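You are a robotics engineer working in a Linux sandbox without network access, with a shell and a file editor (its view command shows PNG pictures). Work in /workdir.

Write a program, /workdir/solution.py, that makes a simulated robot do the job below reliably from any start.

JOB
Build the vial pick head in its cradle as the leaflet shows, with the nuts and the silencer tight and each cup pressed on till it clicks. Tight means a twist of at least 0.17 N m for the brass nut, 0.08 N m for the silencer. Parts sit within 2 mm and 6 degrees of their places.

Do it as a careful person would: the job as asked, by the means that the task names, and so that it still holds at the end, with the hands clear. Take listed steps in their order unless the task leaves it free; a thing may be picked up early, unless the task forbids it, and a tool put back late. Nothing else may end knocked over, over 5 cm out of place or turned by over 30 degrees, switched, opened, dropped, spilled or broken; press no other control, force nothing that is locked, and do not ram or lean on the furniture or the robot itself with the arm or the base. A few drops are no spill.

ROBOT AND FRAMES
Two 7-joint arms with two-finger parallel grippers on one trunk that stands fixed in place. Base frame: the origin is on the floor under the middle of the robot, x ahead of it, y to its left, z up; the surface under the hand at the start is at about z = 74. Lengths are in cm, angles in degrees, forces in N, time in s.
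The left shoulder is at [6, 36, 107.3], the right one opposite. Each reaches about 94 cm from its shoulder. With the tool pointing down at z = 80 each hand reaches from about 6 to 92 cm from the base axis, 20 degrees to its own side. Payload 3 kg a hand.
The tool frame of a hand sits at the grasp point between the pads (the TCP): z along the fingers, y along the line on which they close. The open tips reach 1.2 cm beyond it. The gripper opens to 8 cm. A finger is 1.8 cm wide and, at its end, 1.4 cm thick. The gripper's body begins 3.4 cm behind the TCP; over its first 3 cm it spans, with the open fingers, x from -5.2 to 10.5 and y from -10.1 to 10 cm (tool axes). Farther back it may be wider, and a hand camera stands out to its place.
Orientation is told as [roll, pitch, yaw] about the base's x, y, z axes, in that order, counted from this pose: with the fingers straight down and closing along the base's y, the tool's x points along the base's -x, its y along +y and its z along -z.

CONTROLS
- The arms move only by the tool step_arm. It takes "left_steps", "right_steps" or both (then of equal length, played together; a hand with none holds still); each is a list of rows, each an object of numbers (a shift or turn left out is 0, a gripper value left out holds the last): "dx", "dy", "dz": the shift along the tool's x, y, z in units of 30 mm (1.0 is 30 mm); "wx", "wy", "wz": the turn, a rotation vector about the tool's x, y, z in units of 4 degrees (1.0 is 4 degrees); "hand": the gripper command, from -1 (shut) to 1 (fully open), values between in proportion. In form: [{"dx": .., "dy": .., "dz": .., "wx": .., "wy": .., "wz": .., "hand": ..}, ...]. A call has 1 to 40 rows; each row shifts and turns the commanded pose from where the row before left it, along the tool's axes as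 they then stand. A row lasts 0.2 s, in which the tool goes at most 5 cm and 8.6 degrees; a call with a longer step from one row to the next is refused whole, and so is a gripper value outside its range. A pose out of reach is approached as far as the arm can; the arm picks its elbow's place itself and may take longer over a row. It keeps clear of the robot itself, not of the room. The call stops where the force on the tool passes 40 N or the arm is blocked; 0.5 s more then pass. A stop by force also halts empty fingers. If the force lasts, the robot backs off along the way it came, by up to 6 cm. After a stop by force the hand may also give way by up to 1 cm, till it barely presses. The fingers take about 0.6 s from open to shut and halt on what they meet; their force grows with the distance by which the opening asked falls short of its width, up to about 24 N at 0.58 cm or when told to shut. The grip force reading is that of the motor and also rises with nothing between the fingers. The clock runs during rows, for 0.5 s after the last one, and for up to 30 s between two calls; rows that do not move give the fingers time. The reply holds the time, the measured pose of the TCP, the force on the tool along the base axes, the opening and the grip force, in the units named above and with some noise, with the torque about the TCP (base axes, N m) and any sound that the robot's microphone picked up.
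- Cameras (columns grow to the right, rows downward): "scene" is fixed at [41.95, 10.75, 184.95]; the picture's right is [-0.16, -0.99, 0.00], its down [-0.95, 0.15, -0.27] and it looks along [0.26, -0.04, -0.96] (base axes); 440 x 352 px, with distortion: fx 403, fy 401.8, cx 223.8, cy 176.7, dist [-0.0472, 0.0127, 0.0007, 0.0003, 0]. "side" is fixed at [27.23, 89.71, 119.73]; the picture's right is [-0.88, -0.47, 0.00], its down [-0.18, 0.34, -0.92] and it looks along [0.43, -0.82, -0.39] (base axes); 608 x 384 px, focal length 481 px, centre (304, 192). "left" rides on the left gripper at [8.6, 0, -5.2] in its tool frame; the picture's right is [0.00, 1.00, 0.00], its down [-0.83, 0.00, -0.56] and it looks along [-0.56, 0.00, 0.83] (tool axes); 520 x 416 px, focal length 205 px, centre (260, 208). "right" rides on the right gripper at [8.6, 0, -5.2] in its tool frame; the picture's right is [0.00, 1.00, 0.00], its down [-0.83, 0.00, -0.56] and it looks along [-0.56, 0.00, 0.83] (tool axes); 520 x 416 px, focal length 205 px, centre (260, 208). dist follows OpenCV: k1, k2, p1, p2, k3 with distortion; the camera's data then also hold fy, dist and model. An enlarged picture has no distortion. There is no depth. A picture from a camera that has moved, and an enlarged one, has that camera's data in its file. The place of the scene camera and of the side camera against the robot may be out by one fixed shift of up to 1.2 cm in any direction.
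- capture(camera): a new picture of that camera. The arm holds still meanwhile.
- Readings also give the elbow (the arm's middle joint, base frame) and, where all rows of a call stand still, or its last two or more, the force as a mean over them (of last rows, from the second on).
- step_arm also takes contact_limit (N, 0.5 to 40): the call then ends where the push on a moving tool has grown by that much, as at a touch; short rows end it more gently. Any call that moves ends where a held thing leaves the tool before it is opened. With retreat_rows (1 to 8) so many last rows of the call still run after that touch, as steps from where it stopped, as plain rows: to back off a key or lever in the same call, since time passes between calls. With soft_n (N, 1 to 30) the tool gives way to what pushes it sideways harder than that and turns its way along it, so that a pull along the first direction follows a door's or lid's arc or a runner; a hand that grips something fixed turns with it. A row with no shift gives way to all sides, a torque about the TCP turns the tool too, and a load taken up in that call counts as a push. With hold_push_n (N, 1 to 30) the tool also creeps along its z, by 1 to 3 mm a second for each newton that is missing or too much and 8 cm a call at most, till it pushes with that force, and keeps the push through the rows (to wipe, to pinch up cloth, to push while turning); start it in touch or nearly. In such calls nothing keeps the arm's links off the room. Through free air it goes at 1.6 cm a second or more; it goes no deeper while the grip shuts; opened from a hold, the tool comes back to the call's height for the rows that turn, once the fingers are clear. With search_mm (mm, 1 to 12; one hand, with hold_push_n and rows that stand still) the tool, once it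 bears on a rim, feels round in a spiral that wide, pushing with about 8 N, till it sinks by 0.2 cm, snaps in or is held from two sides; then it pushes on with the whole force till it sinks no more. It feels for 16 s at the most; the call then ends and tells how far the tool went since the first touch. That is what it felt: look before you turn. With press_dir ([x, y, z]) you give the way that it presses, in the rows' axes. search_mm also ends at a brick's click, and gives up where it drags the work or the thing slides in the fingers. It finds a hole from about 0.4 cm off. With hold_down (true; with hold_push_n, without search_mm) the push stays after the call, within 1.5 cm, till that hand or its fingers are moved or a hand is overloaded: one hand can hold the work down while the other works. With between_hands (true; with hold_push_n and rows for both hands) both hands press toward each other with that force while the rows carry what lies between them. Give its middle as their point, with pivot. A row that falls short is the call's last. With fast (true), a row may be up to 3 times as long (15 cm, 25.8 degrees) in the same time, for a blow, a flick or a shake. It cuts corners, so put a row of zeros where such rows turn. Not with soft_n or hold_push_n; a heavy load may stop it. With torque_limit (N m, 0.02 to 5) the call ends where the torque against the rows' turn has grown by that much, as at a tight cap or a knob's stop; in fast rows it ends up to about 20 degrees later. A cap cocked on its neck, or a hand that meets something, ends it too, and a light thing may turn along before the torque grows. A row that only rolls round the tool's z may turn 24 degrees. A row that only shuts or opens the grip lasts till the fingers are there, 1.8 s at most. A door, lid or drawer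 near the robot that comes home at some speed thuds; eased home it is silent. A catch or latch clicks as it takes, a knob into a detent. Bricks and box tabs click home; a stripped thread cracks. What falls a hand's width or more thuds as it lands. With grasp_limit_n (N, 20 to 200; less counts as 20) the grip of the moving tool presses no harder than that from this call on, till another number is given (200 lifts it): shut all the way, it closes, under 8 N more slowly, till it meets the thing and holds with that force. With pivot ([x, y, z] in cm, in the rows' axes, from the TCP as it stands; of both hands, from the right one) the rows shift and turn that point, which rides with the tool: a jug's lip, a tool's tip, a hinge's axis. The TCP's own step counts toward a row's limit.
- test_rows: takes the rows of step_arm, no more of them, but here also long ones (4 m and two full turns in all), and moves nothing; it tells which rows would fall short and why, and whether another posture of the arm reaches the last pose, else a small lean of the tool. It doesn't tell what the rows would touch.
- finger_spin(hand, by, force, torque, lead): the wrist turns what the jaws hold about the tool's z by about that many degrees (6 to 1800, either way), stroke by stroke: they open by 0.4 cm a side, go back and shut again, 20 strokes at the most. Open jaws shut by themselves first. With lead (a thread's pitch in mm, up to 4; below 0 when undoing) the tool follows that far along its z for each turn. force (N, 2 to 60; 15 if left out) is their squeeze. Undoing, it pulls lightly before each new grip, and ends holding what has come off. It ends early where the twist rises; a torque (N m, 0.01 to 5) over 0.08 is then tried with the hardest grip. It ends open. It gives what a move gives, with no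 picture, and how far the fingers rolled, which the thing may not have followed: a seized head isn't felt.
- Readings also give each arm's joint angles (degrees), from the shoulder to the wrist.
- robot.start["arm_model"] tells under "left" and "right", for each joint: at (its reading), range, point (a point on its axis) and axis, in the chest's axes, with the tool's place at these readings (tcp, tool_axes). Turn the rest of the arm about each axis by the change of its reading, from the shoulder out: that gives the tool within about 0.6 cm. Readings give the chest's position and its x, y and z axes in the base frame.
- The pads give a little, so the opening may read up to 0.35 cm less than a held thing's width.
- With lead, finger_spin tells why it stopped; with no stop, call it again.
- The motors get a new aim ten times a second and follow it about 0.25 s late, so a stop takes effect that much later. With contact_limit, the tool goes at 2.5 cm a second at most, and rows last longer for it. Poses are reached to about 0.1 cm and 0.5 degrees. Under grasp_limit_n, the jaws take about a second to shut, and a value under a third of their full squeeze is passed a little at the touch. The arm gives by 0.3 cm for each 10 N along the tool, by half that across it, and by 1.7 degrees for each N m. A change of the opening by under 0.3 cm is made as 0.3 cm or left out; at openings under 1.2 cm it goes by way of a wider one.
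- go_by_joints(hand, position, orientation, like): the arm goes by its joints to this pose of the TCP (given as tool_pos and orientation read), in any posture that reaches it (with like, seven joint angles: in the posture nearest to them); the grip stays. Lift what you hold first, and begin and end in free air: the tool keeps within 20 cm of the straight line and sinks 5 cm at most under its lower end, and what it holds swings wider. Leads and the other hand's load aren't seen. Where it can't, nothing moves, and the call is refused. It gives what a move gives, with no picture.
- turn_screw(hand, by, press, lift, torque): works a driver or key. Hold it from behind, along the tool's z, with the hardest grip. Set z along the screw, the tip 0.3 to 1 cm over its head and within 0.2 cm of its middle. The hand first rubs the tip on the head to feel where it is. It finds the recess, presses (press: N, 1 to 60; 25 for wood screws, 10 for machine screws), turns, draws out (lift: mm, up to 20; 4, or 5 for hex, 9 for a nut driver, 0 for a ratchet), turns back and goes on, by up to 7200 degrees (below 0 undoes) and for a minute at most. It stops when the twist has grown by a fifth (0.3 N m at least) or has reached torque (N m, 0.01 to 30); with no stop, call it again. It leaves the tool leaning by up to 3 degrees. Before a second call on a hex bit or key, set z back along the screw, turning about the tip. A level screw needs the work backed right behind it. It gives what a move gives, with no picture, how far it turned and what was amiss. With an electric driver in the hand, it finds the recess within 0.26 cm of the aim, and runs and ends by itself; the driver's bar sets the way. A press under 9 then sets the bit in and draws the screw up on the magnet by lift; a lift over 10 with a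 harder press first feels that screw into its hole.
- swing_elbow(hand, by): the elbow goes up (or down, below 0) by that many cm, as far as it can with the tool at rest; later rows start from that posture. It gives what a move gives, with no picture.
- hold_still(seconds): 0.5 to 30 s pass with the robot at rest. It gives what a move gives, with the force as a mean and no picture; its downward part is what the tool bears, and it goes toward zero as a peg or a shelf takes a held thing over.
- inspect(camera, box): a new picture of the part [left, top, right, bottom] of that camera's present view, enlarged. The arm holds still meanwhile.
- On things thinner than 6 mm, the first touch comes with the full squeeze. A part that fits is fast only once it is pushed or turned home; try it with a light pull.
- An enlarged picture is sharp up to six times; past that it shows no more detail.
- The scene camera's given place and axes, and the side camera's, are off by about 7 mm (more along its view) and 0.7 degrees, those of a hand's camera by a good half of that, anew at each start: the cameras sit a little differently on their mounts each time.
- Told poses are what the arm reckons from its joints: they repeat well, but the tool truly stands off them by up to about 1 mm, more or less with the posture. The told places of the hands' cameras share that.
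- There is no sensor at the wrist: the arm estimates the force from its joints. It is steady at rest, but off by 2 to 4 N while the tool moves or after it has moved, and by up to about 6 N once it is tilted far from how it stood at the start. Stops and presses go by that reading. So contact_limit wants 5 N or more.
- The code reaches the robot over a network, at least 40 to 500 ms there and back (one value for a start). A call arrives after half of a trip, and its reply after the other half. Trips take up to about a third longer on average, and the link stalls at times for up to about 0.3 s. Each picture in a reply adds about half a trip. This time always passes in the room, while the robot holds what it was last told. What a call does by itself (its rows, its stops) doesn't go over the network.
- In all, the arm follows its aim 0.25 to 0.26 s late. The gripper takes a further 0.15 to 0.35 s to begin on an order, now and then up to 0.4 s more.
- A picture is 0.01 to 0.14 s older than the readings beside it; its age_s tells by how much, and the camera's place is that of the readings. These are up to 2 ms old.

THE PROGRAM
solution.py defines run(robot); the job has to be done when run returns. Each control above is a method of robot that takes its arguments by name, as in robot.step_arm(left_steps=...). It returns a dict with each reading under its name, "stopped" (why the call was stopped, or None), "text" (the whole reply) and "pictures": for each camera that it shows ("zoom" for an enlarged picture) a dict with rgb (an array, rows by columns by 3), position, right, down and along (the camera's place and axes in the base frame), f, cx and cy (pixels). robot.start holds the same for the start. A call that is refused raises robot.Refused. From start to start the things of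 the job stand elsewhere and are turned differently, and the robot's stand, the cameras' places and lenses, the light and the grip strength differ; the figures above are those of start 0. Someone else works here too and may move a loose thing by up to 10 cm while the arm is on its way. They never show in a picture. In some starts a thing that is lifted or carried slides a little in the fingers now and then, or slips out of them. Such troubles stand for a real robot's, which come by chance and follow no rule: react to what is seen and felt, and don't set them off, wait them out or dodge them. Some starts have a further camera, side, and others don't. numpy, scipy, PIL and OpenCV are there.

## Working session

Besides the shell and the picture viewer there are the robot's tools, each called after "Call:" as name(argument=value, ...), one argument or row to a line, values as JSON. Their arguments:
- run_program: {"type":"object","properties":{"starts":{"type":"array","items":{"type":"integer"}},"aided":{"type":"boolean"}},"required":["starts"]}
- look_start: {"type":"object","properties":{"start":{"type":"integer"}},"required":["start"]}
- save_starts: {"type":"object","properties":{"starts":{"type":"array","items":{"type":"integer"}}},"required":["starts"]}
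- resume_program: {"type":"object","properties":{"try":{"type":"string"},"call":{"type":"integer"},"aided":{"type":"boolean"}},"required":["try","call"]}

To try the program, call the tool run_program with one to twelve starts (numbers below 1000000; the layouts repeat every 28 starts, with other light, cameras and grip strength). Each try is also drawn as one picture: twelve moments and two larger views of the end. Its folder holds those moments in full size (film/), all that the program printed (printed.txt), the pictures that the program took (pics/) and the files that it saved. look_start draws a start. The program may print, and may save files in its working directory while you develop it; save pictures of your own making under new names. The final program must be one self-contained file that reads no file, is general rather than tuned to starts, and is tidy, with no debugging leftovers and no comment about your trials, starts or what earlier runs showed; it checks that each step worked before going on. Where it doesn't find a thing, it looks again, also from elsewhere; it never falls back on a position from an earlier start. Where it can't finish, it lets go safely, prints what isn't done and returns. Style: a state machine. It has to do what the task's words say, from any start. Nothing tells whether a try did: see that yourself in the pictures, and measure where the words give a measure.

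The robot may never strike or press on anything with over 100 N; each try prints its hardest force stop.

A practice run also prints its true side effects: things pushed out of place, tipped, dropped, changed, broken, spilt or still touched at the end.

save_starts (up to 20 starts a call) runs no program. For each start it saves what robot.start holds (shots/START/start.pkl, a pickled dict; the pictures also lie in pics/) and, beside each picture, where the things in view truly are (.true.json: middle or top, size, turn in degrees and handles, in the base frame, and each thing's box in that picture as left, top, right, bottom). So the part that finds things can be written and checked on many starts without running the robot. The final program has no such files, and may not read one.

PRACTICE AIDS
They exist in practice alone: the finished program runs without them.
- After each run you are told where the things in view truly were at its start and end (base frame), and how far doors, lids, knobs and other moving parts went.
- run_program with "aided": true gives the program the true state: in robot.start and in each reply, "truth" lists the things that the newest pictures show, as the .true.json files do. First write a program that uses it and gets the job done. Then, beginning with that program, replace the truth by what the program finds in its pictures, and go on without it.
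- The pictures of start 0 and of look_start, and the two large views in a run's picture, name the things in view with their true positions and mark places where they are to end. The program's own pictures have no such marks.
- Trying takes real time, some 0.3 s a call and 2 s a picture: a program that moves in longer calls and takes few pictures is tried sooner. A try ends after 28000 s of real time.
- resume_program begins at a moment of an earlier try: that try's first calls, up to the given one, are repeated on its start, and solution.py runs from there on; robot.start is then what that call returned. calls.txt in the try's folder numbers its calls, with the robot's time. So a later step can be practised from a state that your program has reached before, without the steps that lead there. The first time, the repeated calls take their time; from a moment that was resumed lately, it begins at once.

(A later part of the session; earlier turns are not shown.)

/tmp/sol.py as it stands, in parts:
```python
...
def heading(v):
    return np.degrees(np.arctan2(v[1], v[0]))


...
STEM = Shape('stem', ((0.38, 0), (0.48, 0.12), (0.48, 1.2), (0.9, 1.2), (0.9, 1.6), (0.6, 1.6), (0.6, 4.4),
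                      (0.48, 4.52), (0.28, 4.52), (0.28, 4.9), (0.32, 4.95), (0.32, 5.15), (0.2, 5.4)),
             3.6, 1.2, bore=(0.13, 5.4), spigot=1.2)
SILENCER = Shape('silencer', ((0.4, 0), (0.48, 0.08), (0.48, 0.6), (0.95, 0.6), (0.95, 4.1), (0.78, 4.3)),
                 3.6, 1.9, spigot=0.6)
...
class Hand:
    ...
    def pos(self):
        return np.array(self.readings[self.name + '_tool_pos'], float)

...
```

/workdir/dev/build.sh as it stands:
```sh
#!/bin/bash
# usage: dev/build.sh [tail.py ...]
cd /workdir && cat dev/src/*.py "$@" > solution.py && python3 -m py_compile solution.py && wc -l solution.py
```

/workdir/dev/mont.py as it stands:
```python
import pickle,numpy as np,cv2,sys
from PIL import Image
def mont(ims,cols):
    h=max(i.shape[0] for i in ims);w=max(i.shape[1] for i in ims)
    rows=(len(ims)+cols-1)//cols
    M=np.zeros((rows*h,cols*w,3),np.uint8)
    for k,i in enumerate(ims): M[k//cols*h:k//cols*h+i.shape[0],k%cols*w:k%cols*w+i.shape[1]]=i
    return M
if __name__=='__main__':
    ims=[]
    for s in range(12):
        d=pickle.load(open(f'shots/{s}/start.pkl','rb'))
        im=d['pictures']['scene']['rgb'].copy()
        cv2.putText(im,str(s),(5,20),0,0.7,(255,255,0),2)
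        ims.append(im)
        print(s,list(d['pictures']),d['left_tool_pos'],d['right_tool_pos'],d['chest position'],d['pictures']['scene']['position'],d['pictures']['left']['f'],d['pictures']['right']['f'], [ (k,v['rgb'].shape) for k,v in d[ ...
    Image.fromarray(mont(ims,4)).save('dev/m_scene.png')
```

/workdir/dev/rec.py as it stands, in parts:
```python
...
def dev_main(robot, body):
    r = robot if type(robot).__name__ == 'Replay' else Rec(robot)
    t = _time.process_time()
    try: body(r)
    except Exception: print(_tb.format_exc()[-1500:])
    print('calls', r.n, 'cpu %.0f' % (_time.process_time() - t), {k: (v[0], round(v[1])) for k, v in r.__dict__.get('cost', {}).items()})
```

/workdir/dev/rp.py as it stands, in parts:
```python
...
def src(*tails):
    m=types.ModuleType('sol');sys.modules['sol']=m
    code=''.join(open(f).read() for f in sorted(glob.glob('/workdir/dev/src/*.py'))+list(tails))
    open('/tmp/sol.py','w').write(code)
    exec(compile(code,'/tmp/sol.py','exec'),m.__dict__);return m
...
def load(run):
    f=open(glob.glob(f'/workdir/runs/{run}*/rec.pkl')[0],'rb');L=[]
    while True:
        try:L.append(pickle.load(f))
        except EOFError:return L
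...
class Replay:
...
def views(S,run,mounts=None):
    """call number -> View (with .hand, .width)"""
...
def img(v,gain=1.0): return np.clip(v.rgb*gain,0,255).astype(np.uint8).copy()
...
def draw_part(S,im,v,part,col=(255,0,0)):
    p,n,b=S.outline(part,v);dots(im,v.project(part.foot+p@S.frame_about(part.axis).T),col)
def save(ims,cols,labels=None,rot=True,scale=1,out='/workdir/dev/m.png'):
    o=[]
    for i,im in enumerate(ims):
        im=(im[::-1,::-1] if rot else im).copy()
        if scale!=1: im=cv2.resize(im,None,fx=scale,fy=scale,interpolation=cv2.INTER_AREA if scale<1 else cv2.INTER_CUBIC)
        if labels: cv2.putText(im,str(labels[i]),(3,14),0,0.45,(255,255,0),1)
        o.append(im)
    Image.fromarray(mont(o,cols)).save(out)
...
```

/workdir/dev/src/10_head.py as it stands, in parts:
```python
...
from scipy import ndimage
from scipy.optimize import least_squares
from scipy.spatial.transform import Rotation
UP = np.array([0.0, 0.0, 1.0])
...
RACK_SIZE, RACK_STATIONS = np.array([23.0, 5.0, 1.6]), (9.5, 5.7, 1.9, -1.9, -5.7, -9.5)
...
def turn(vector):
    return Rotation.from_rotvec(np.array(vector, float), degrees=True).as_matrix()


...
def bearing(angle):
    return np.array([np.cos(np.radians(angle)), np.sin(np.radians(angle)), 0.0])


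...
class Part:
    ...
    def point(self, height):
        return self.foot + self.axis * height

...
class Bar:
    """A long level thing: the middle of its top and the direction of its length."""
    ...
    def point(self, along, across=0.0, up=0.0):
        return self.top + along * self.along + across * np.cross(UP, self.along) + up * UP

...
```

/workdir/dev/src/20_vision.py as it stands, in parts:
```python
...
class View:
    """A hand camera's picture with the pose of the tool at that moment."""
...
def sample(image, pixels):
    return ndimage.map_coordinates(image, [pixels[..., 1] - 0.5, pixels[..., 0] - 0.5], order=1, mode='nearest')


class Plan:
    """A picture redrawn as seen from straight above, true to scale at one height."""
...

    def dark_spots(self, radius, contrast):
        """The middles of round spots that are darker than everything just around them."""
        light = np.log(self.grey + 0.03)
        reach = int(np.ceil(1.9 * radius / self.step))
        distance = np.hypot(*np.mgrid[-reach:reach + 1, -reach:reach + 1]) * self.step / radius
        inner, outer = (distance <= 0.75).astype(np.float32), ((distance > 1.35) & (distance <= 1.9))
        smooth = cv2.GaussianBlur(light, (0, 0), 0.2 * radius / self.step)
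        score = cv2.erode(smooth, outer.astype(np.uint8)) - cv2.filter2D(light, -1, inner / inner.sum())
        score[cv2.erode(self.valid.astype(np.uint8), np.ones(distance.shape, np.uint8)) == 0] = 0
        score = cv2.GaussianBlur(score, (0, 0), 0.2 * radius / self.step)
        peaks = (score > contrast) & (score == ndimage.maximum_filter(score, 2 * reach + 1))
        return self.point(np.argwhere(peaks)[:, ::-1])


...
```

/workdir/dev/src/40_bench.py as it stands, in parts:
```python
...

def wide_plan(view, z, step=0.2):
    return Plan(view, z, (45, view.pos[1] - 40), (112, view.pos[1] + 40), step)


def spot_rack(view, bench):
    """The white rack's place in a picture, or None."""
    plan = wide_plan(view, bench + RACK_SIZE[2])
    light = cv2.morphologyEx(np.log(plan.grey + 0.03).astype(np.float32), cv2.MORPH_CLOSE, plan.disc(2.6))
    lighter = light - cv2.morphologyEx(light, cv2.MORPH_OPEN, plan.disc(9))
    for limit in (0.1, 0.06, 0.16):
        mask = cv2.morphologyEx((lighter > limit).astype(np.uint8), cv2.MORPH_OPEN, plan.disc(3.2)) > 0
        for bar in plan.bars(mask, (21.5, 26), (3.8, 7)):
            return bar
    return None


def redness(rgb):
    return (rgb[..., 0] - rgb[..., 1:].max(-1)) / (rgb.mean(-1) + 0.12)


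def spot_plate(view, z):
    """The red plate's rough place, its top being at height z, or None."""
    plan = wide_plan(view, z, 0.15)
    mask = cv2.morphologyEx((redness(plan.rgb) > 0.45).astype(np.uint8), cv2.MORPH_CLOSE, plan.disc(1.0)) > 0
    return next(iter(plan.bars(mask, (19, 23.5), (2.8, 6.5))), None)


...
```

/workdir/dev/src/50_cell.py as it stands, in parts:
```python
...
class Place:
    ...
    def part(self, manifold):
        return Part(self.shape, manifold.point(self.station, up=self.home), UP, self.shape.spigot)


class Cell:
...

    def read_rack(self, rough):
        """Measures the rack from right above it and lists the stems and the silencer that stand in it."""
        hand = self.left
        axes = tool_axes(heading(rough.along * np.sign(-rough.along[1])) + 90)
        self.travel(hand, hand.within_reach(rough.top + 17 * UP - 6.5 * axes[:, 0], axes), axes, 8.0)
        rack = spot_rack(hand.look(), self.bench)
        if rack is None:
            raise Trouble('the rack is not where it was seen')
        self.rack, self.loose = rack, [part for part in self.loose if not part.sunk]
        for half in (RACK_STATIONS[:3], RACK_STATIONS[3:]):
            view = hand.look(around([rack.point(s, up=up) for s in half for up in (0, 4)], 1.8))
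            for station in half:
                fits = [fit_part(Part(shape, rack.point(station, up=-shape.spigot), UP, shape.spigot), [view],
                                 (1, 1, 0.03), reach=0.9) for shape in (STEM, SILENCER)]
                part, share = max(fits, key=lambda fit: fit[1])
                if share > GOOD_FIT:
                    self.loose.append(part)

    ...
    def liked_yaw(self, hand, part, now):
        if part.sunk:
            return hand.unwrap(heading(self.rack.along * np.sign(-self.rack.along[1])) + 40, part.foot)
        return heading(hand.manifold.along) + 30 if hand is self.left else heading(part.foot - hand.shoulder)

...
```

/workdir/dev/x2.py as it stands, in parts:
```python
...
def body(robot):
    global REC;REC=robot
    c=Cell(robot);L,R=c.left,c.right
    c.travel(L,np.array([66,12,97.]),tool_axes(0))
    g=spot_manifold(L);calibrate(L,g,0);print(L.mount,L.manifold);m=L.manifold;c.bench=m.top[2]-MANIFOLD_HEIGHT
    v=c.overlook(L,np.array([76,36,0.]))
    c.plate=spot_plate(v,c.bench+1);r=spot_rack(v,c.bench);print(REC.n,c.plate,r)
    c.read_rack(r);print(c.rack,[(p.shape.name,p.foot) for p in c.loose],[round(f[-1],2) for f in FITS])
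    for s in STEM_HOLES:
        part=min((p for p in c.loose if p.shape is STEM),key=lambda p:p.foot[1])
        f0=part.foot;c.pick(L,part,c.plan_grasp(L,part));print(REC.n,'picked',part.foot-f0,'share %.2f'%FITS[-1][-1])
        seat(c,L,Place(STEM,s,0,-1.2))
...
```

View /workdir/dev/m.png

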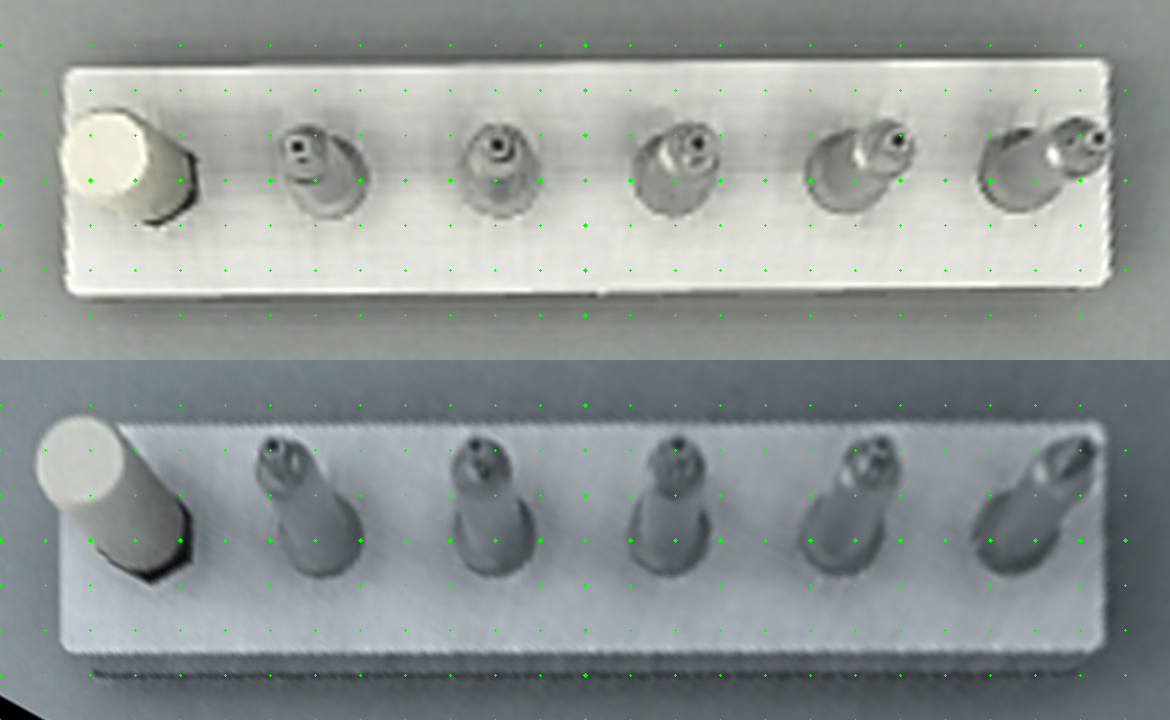

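```bash
cd /workdir/dev && python3 - <<'EOF'
p='src/20_vision.py';s=open(p).read()
s=s.replace('''    def dark_spots(self''','''    def pale_rectangle(self, size):
        """The rectangle of this size that is best marked off as paler than its surroundings, and how well."""
        light = cv2.GaussianBlur(np.log(self.grey + 0.03).astype(np.float32), (0, 0), 1.0)
        slopes = np.array(np.gradient(light)[::-1]) * ndimage.binary_erosion(self.valid, iterations=3)
        slopes /= np.linalg.norm(slopes, axis=0) + 0.015
        half = size[:2] / 2 / self.step
        inward = np.repeat([[0, -1], [0, 1], [-1, 0], [1, 0]], [36, 36, 12, 12], axis=0)
        along = np.concatenate([np.linspace(-0.9, 0.9, count) for count in (36, 36, 12, 12)])
        points = (np.abs(inward[:, ::-1]) * along[:, None] - inward) * half
        reach, best = int(np.hypot(*half)) + 1, (-1.0,)
        for angle in range(0, 180, 2):
            spin = turn(UP * angle)[:2, :2]
            cells, kernels = np.round(points @ spin.T).astype(int) + reach, np.zeros((2, 2 * reach + 1, 2 * reach + 1))
            kernels[:, cells[:, 1], cells[:, 0]] = spin @ inward.T
            score = sum(cv2.filter2D(slope, -1, kernel, borderType=0) for slope, kernel in zip(slopes, kernels))
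            _, top, _, cell = cv2.minMaxLoc(score)
            best = max(best, (top, *cell, angle))

        def match(q):
            spin = turn(UP * q[2])[:2, :2]
            cells = points @ spin.T + q[:2] + 0.5
            return np.mean(sum(sample(slope, cells) * normal for slope, normal in zip(slopes, spin @ inward.T)))

        first = np.array(best[1:], float)
        q = minimize(lambda q: -match(q), first, method='Nelder-Mead',
                     options={'initial_simplex': first + np.eye(4, 3), 'xatol': 0.05}).x
        return Bar(self.point(q[:2]), bearing(q[2])), match(q)

    def dark_spots(self''')
open(p,'w').write(s)
p='src/10_head.py';s=open(p).read()
s=s.replace("import least_squares","import least_squares, minimize")
open(p,'w').write(s)
p='src/40_bench.py';s=open(p).read()
a=s.index("    plan = wide_plan(view, bench + RACK_SIZE[2])");b=s.index('def redness')
s=s[:a]+'''    rack, match = wide_plan(view, bench + RACK_SIZE[2]).pale_rectangle(RACK_SIZE)
    return Bar(rack.top, rack.along * np.sign(-rack.along[1])) if match > 0.42 else None


'''+s[b:]
open(p,'w').write(s)
EOF
cat > t12.py <<'EOF'
from rp import *
import json,time
S=src()
for st in range(14):
    d=pickle.load(open(f'/workdir/shots/{st}/start.pkl','rb'))
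    T=json.load(open(f'/workdir/shots/{st}/pics/000_left.true.json'))['things']
    st5=[t['centre'] for t in T if t['name'] in('cup stem','silencer')]
    o=[];t=time.time()
    for h in('left','right'):
        v=S.View(d['pictures'][h],d[h+'_tool_pos'],np.zeros(6),8)
        b,m=S.wide_plan(v,75.6).pale_rectangle(S.RACK_SIZE);o+=[b.top[:2]-np.mean(st5,0)[:2],round(m,2)]
    print(st,*o,'%.1f'%(time.time()-t))
w=views(S,'012',dict(left=np.array([-0.08,0.1,-0.69,-0.09,0.21,-0.11])))[29]
print(S.wide_plan(w,75.55).pale_rectangle(S.RACK_SIZE))
EOF
python3 t12.py
```

```text
0 [ 0.01 -0.46] 0.76 [ 33.89 -52.54] 0.46 9.6
1 [-0.21  0.39] 0.81 [ 33.15 -63.31] 0.51 9.5
2 [0.41 0.46] 0.83 [ 37.29 -58.69] 0.53 9.4
3 [ 0.12 -0.05] 0.77 [ 27.52 -41.23] 0.56 9.8
4 [-0.25  0.47] 0.78 [ 36.62 -44.73] 0.51 9.2
5 [-0.29 -0.02] 0.7 [-12.94 -61.01] 0.48 10.1
6 [ 25.72 -33.97] 0.7 [-12.09 -61.84] 0.52 9.6
7 [-0.1  -0.18] 0.83 [ 42.16 -51.28] 0.42 9.3
8 [0.35 0.28] 0.76 [-10.62 -58.63] 0.5 10.0
9 [0.68 0.45] 0.7 [ 28.34 -59.49] 0.48 9.6
10 [-0.21  0.21] 0.68 [ 28.82 -53.41] 0.54 10.5
11 [-0.39  0.68] 0.82 [ -6.24 -56.32] 0.45 11.0
12 [-0.   -0.59] 0.82 [ 22.4  -35.75] 0.58 10.8
13 [0.21 0.  ] 0.81 [ -8.22 -83.38] 0.45 10.0
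(Bar(top=array([64.82, 42.13, 75.55]), along=array([-0.48,  0.88,  0.  ])), np.float64(0.8557369415119774))
```

```bash
cd /workdir/dev && python3 - <<'EOF'
p='src/20_vision.py';s=open(p).read()
s=s.replace("for angle in range(0, 180, 2):\n            spin = turn(UP * angle)[:2, :2]\n            cells, kernels = np.round(points @ spin.T).astype(int) + reach, np.zeros((2, 2 * reach + 1, 2 * reach + 1))",
"for angle in range(0, 180, 3):\n            spin = turn(UP * angle)[:2, :2]\n            cells = np.round(points @ spin.T).astype(int) + reach\n            kernels = np.zeros((2, 2 * reach + 1, 2 * reach + 1), np.float32)")
open(p,'w').write(s)
p='src/40_bench.py';s=open(p).read()
s=s.replace('''def wide_plan(view, z, step=0.2):
    return Plan(view, z, (45, view.pos[1] - 40), (112, view.pos[1] + 40), step)
''','''def wide_plan(view, z, farthest, step):
    return Plan(view, z, (45, view.pos[1] - 35), (farthest, view.pos[1] + 35), step)
''').replace("wide_plan(view, bench + RACK_SIZE[2])","wide_plan(view, bench + RACK_SIZE[2], 92, 0.25)").replace("wide_plan(view, z, 0.15)","wide_plan(view, z, 115, 0.15)").replace("match > 0.42","match > 0.58")
open(p,'w').write(s)
p='src/50_cell.py';s=open(p).read()
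a=s.index("    def read_rack");b=s.index("        for half in")
s=s[:a]+'''    def read_rack(self, hand, rack):
        """Lists the stems and the silencer that stand in the rack."""
        self.rack, self.loose = rack, [part for part in self.loose if not part.sunk]
'''+s[b:]
s=s.replace("heading(self.rack.along * np.sign(-self.rack.along[1]))","heading(self.rack.along)").replace("(1, 1, 0.03), reach=0.9) for shape in (STEM, SILENCER)]","(1, 1, 0.03), reach=0.5) for shape in (STEM, SILENCER)]")
open(p,'w').write(s)
EOF
sed -i 's/wide_plan(v,75.6)/wide_plan(v,75.6,92,.25)/; s/wide_plan(w,75.55)/wide_plan(w,75.55,92,.25)/' t12.py; python3 t12.py; sed -i 's/c.read_rack(r)/c.read_rack(L,r)/' x2.py; cd ..; dev/build.sh dev/rec.py dev/x2.py
```

```text
0 [-0.08 -0.37] 0.67 [ -7.96 -52.25] 0.45 4.0
1 [-0.33 -0.12] 0.77 [-10.3  -73.49] 0.49 4.1
2 [0.51 0.24] 0.78 [ -5.52 -84.37] 0.53 4.0
3 [0.13 0.02] 0.78 [-12.54 -47.52] 0.47 4.4
4 [-0.25  0.52] 0.79 [ 11.13 -25.6 ] 0.44 4.2
5 [-0.08 -0.09] 0.69 [-13.04 -61.12] 0.5 3.9
6 [-0.33  0.53] 0.57 [-12.02 -61.75] 0.54 4.1
7 [-0.18 -0.32] 0.83 [-11.18 -53.74] 0.4 4.1
8 [0.37 0.28] 0.78 [-10.63 -58.66] 0.53 4.3
9 [0.69 0.49] 0.71 [-16.5 -61.2] 0.46 4.7
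10 [-0.15  0.11] 0.68 [-14.81 -63.93] 0.48 4.2
11 [-0.39  0.73] 0.83 [ -6.25 -56.33] 0.46 4.3
12 [-0.01 -0.62] 0.82 [ 22.13 -35.86] 0.56 3.9
13 [ 0.19 -0.59] 0.75 [ -8.34 -83.39] 0.46 4.2
(Bar(top=array([64.81, 42.17, 75.55]), along=array([-0.48,  0.88,  0.  ])), np.float64(0.8549712634948398))
1166 solution.py
```

Call:
resume_program(
  try="012_start0",
  call=1,
  aided=true,
)

```text
start 0: the program ran to its end; ended at 174 s after 112 calls; force stops 0; side effects: none; picture: runs/013_start0/film.png
truly, at the start (base frame, cm): red keeper plate middle [87.4, 37.2, 74.5], turned -81.0 degrees; cup stem middle [61.9, 47.0, 77.1], turned -61.0 degrees; yellow spacer middle [57.8, 1.9, 74.9], turned -126.0 degrees; cup stem middle [63.8, 43.7, 77.1], turned -61.0 degrees; yellow spacer middle [64.5, -7.2, 74.9], turned -118.0 degrees; cup stem middle [65.7, 40.4, 77.1], turned -61.0 degrees; yellow spacer middle [65.2, -14.7, 74.9], turned -87.0 degrees; cup stem middle [67.5, 37.1, 77.1], turned -61.0 degrees; yellow spacer middle [57.8, -22.2, 74.9], turned -114.0 degrees; cup stem middle [69.4, 33.8, 77.1], turned -61.0 degrees; yellow spacer middle [69.1, -36.1, 74.9], turned -56.0 degrees; silencer middle [60.1, 50.4, 77.1], turned -61.0 degrees; suction cup middle [73.6, -9.7, 75.0], turned -113.0 degrees; suction cup middle [60.4, -10.6, 75.0], turned -126.0 degrees; suction cup middle [76.4, -22.6, 75.0], turned -68.0 degrees; suction cup middle [70.5, -28.1, 75.0], turned -74.0 degrees
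truly, at the end (base frame, cm): red keeper plate middle [87.4, 37.2, 74.5], turned -81.0 degrees; cup stem middle [77.0, 17.0, 79.9], turned -121.0 degrees; yellow spacer middle [57.8, 1.9, 74.9], turned -126.0 degrees; cup stem middle [77.0, 14.4, 79.9], turned -130.0 degrees; yellow spacer middle [64.5, -7.2, 74.9], turned -118.0 degrees; cup stem middle [77.0, 11.9, 79.9], turned -131.0 degrees; yellow spacer middle [65.2, -14.7, 74.9], turned -87.0 degrees; cup stem middle [77.0, 9.5, 79.9], turned -130.0 degrees; yellow spacer middle [57.8, -22.2, 74.9], turned -114.0 degrees; cup stem middle [77.0, 6.9, 79.9], turned -131.0 degrees; yellow spacer middle [69.1, -36.1, 74.9], turned -56.0 degrees; silencer middle [60.1, 50.4, 77.1], turned -61.0 degrees; suction cup middle [73.6, -9.7, 75.0], turned -113.0 degrees; suction cup middle [60.4, -10.6, 75.0], turned -126.0 degrees; suction cup middle [76.4, -22.6, 75.0], turned -68.0 degrees; suction cup middle [70.5, -28.1, 75.0], turned -74.0 degrees
[-0.1   0.09 -0.65 -0.06  0.26 -0.18] Bar(top=array([76.95, 12.  , 78.47]), along=array([-0., -1.,  0.]))
28 Bar(top=array([86.87, 37.15, 74.9 ]), along=array([-0.16,  0.99,  0.  ])) Bar(top=array([64.82, 42.15, 75.5 ]), along=array([ 0.48, -0.88, -0.  ]))
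Bar(top=array([64.82, 42.15, 75.5 ]), along=array([ 0.48, -0.88, -0.  ])) [('stem', array([69.3 , 33.85, 74.3 ])), ('stem', array([67.45, 37.16, 74.3 ])), ('stem', array([65.59, 40.48, 74.3 ])), ('stem', array([63.75, 43.81, 74.29])), ('stem', array([61.89, 47.12, 74.29])), ('silencer', array([60.03, 50.44, 74.89]))] [0.83, 0.43, 0.7, 0.46, 0.69, 0.56, 0.65, 0.63, 0.68, 0.65, 0.34, 0.77]
36 picked [-0.02 -0.05 -0.  ] share 0.79
39 held [-0.01 -0.01  3.65] [ 0.  0. -1.] -> [ 0.   -0.02  3.68] [-0. -0. -1.] share 0.76 hole [-0.01  0.01  0.  ] w 1.13
42 aligned [-0.01  0.02  0.29]
43 felt False [ 0.05  0.01 -1.42] [0.6, -0.5, 2.2] None
46 after [ 0.02 -0.17 -0.11] 3.210323713186517 0.9080459770114943
52 picked [-0.02 -0.05 -0.  ] share 0.78
55 held [0.02 0.01 3.55] [ 0. -0. -1.] -> [ 0.04 -0.02  3.6 ] [-0.01 -0.   -1.  ] share 0.76 hole [-0.01  0.01  0.  ] w 1.13
61 aligned [-0.01  0.04  0.32]
62 felt False [ 0.03  0.06 -1.45] [-0.1, 0.4, 3.0] None
65 after [ 0.03 -0.14 -0.1 ] 2.8576444207371154 0.9117647058823529
71 picked [-0.02 -0.06 -0.01] share 0.78
74 held [0.07 0.01 3.56] [ 0. -0. -1.] -> [ 0.08 -0.02  3.57] [-0. -0. -1.] share 0.76 hole [0.   0.01 0.  ] w 1.13
80 aligned [0.01 0.07 0.41]
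81 felt False [-0.    0.01 -1.39] [0.6, 0.4, 2.0] None
84 after [-0.01 -0.17 -0.1 ] 3.0700424148444982 0.9022988505747126
90 picked [-0.   -0.08 -0.  ] share 0.76
93 held [0.   0.02 3.57] [ 0.   -0.01 -1.  ] -> [ 0.   -0.01  3.58] [-0. -0. -1.] share 0.72 hole [-0.01 -0.01  0.  ] w 1.13
94 aligned [ 0.03 -0.01  0.29]
95 felt False [ 0.04  0.03 -1.4 ] [0.3, -0.1, 2.6] None
98 after [ 0.03 -0.18 -0.06] 3.14290731084633 0.8994082840236687
104 picked [-0.02 -0.06 -0.  ] share 0.78
107 held [ 0.08 -0.01  3.66] [-0.01  0.   -1.  ] -> [ 0.09 -0.02  3.67] [-0.01 -0.   -1.  ] share 0.73 hole [-0.    0.01  0.  ] w 1.13
108 aligned [-0.02 -0.01  0.28]
109 felt False [-0.02  0.05 -1.39] [-1.4, -0.2, 2.5] None
112 after [ 0.01 -0.15 -0.09] 2.9821403792308216 0.9364161849710982
calls 112 cpu 10 {'step_arm': (67, 216), 'capture': (2, 2), 'hold_still': (18, 27), 'inspect': (25, 27)}
```

```bash
cd /workdir/dev && python3 rp.py 013 -t -n 66-84 | cut -c1-200; cat > fits.py <<'EOF'
"""usage: fits.py RUN tail calls [cols] [scale]: replay and draw the fits made at these calls"""
from rp import *
import io,contextlib
run,tail=sys.argv[1:3];want=[]
for t in sys.argv[3].split(','):
    x,_,y=t.partition('-');want+=range(int(x),int(y or x)+1)
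S=src('/workdir/dev/rec.py',tail);R=Replay(run,max(want))
try:
    with contextlib.redirect_stdout(io.StringIO()) as o:S.run(R)
except End as e:print(e)
D={}
for n,v,g,p,share in S.FITS:
    if n in want:
        im,l=D.setdefault(n,[img(v,1.2),str(n)]);draw_part(S,im,v,p,(255,0,0) if share>.6 else (0,255,255));D[n][1]+=' %s %.2f'%(p.shape.name[:4],share)
save([d[0] for d in D.values()],int(sys.argv[4]) if len(sys.argv)>4 else 3,[d[1] for d in D.values()],scale=float(sys.argv[5]) if len(sys.argv)>5 else 1)
EOF
python3 fits.py 013 x2.py 29-46 3 1
```

```text
66 99s step_a {'left_steps': 15} [65.46, 40.52, 82.41] [-0.1, 0.0, -19.9] F [0.3, -0.3, -1.5] w 2.46 0.1 
67 100s hold_s {} [65.46, 40.51, 82.43] [-0.1, 0.0, -19.9] F [0.6, -0.6, -1.0] w 2.46 0.1 
68 inspect {}
69 104s step_a {'left_steps': 15, 'contact_limit': 9} [65.65, 40.42, 77.87] [-0.1, 0.0, -19.9] F [-0.4, -0.7, 0.2] w 2.46 0.0 
70 105s step_a {'left_steps': 1} [65.65, 40.42, 77.85] [-0.1, 0.0, -19.9] F [-0.6, -0.9, 0.3] w 1.13 24.0 
71 107s step_a {'left_steps': 5} [65.64, 40.42, 79.86] [-0.1, 0.0, -19.9] F [-1.7, -1.0, -1.0] w 1.13 24.4 
72 113s step_a {'left_steps': 27} [76.97, 11.94, 83.56] [0.2, 0.1, -89.8] F [0.0, -1.2, -0.5] w 1.13 24.2 
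73 114s hold_s {} [76.97, 11.94, 83.58] [0.2, 0.1, -89.8] F [0.1, -0.9, -0.6] w 1.13 24.5 
74 inspect {}
75 115s step_a {'left_steps': 4} [76.95, 11.95, 82.22] [0.1, 0.1, -89.8] F [-0.8, -1.1, 0.0] w 1.13 24.0 
76 116s step_a {'left_steps': 1} [76.92, 11.82, 82.39] [0.2, 0.1, -89.8] F [-0.6, -0.9, -0.6] w 1.13 24.0 
77 117s step_a {'left_steps': 1} [77.03, 11.97, 82.31] [0.1, 0.1, -89.8] F [0.2, -0.6, -0.2] w 1.13 24.2 
78 118s step_a {'left_steps': 1} [76.95, 11.98, 82.35] [0.2, 0.1, -89.8] F [0.1, -0.3, -0.5] w 1.13 24.2 
79 118s step_a {'left_steps': 1} [76.94, 11.87, 82.29] [0.2, 0.1, -89.8] F [0.3, -0.2, -0.5] w 1.13 24.0 
80 119s step_a {'left_steps': 1} [76.97, 11.99, 82.44] [0.2, 0.1, -89.8] F [0.7, -0.3, -0.8] w 1.13 23.6 
81 121s step_a {'left_steps': 9, 'contact_limit': 8} [76.96, 11.93, 80.64] [0.2, 0.1, -89.8] F [0.6, 0.4, 2.0] w 1.13 23.7 
82 122s step_a {'left_steps': 1} [76.96, 11.95, 80.54] [0.2, 0.1, -89.8] F [0.9, -0.4, -0.3] w 2.46 0.1 
83 124s step_a {'left_steps': 5} [76.97, 11.95, 84.0] [0.2, 0.1, -89.8] F [-0.6, -0.6, -0.7] w 2.46 0.0 
84 inspect {}
end
```

View /workdir/dev/m.png

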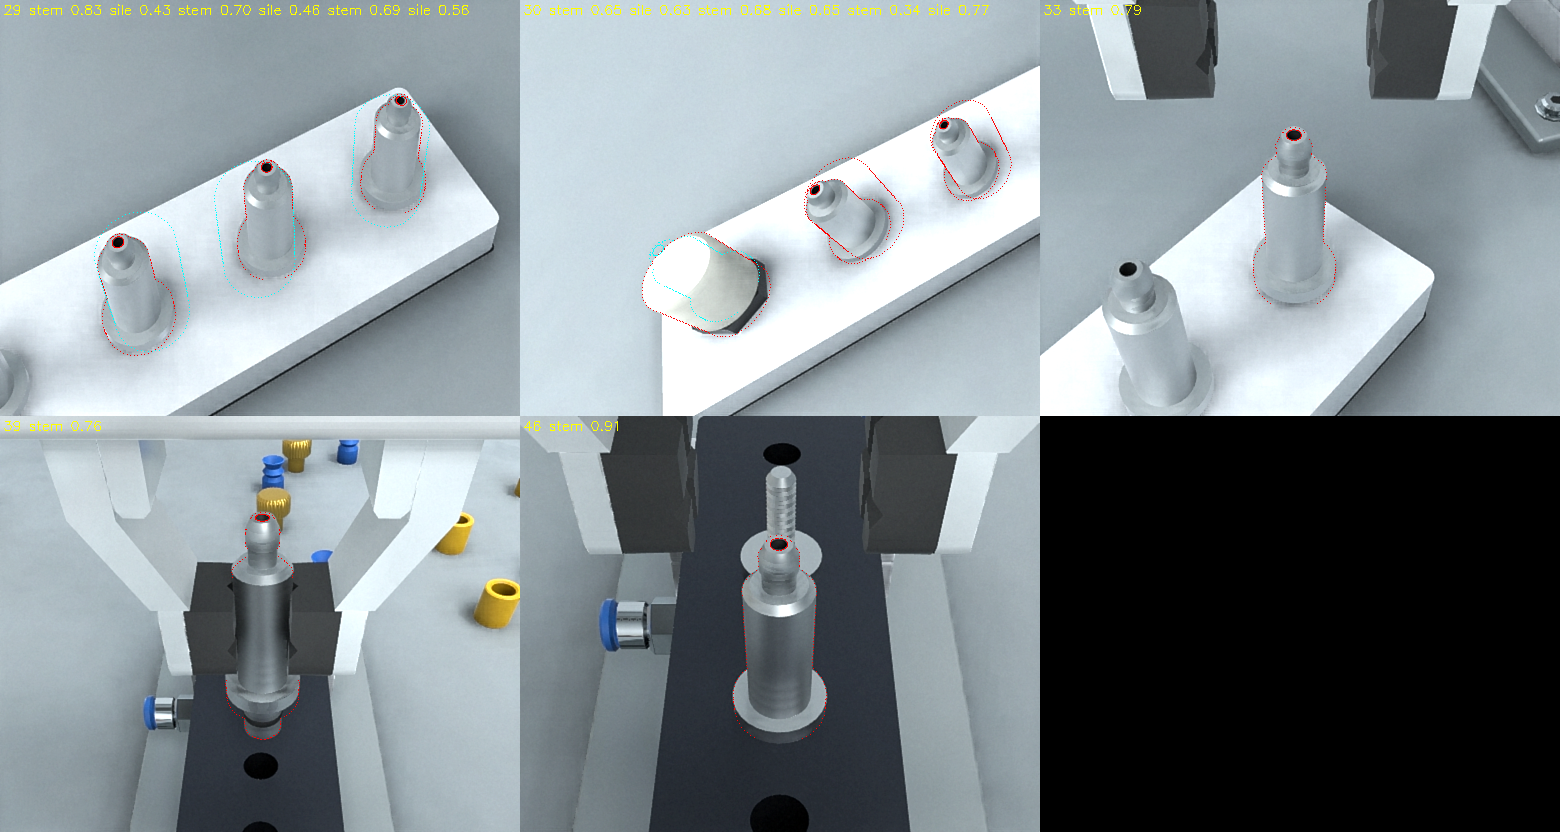

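```bash
cd /workdir/dev && cat >> rec.py <<'EOF'
_fit = fit_part
FITS = []
def fit_part(guess, views, *a, **k):
    p, share = _fit(guess, views, *a, **k); FITS.append((REC.n, views[-1], guess, p, share)); return p, share
def _plain(o):
    if isinstance(o, Shape): return ('Shape', o.name.upper())
    if isinstance(o, (Part, Bar, Place)): return (type(o).__name__, {k: _plain(v) for k, v in o.__dict__.items()})
    if isinstance(o, list): return [_plain(v) for v in o]
    if isinstance(o, np.ndarray): return ('A', np.round(o, 4).tolist() if o.size < 100 else np.round(o, 1).tolist())
    return o.item() if isinstance(o, np.generic) else o
def _rich(o):
    if isinstance(o, list): return [_rich(v) for v in o]
    if not isinstance(o, tuple): return o
    if o[0] == 'Shape': return globals()[o[1]]
    if o[0] == 'A': return np.array(o[1], float) if len(o[1]) else np.empty((0, 3))
    return globals()[o[0]](**{k: _rich(v) for k, v in o[1].items()})
def snap(c):
    d = {k: _plain(v) for k, v in c.__dict__.items() if k not in ('left', 'right')}
    for h in (c.left, c.right): d[h.name] = {k: _plain(getattr(h, k)) for k in ('mount', 'manifold', 'held')}
    return d
def unsnap(c, d):
    for k, v in d.items():
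        if k in ('left', 'right'):
            for a, b in v.items(): setattr(getattr(c, k), a, _rich(b))
        else: setattr(c, k, _rich(v))
EOF
sed -i 's/^    t = _time.process_time()/    globals()["REC"] = r; t = _time.process_time()/' rec.py
sed -i '1,4d; s/    c=Cell(robot);L,R/    global c\n    c=Cell(robot);L,R/' x2.py
cat > t16.py <<'EOF'
from rp import *
import io,contextlib
S=src('/workdir/dev/rec.py','x2.py');R=Replay('013')
with contextlib.redirect_stdout(io.StringIO()) as o:S.run(R)
print(o.getvalue()[-200:]);d=S.snap(S.c);pickle.dump(d,open('/workdir/runs/013_start0/snap_112_PLATE.pkl','wb'));print(d.keys(),d['filled'][0])
EOF
python3 t16.py; cat ../runs/013_start0/calls.txt | tail -3; python3 -c "
from rp import *
L=load('013');print(L[0][2].keys())"
```

```text
    0.01  0.  ] w 1.13
108 aligned [-0.02 -0.01  0.28]
109 felt False [-0.02  0.05 -1.39] [-1.4, -0.2, 2.5] None
112 after [ 0.01 -0.15 -0.09] 2.9821403792308216 0.9364161849710982
calls 112 cpu 7 {}

dict_keys(['bench', 'leaflet', 'rack', 'plate', 'loose', 'filled', 'left', 'right']) ('Place', {'shape': ('Shape', 'STEM'), 'station': 5.0, 'mouth': 0, 'home': -1.2})
111 172.3 s step_arm
112 173.8 s step_arm
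113 173.9 s inspect
dict_keys(['stopped', 'text', 'time_s', 'left_tool_pos', 'left_orientation', 'left_force', 'left_wrist_torque', 'left_gripper_width', 'left_grip_force', 'left_joint angles', 'left_elbow', 'right_tool_pos', 'right_orientation', 'right_force', 'right_wrist_torque', 'right_gripper_width', 'right_grip_force', 'right_joint angles', 'right_elbow', "right joints allow a turn about the tool's z of", 'chest position', 'chest axes', 'truth', 'pictures', 'arm_model'])
```

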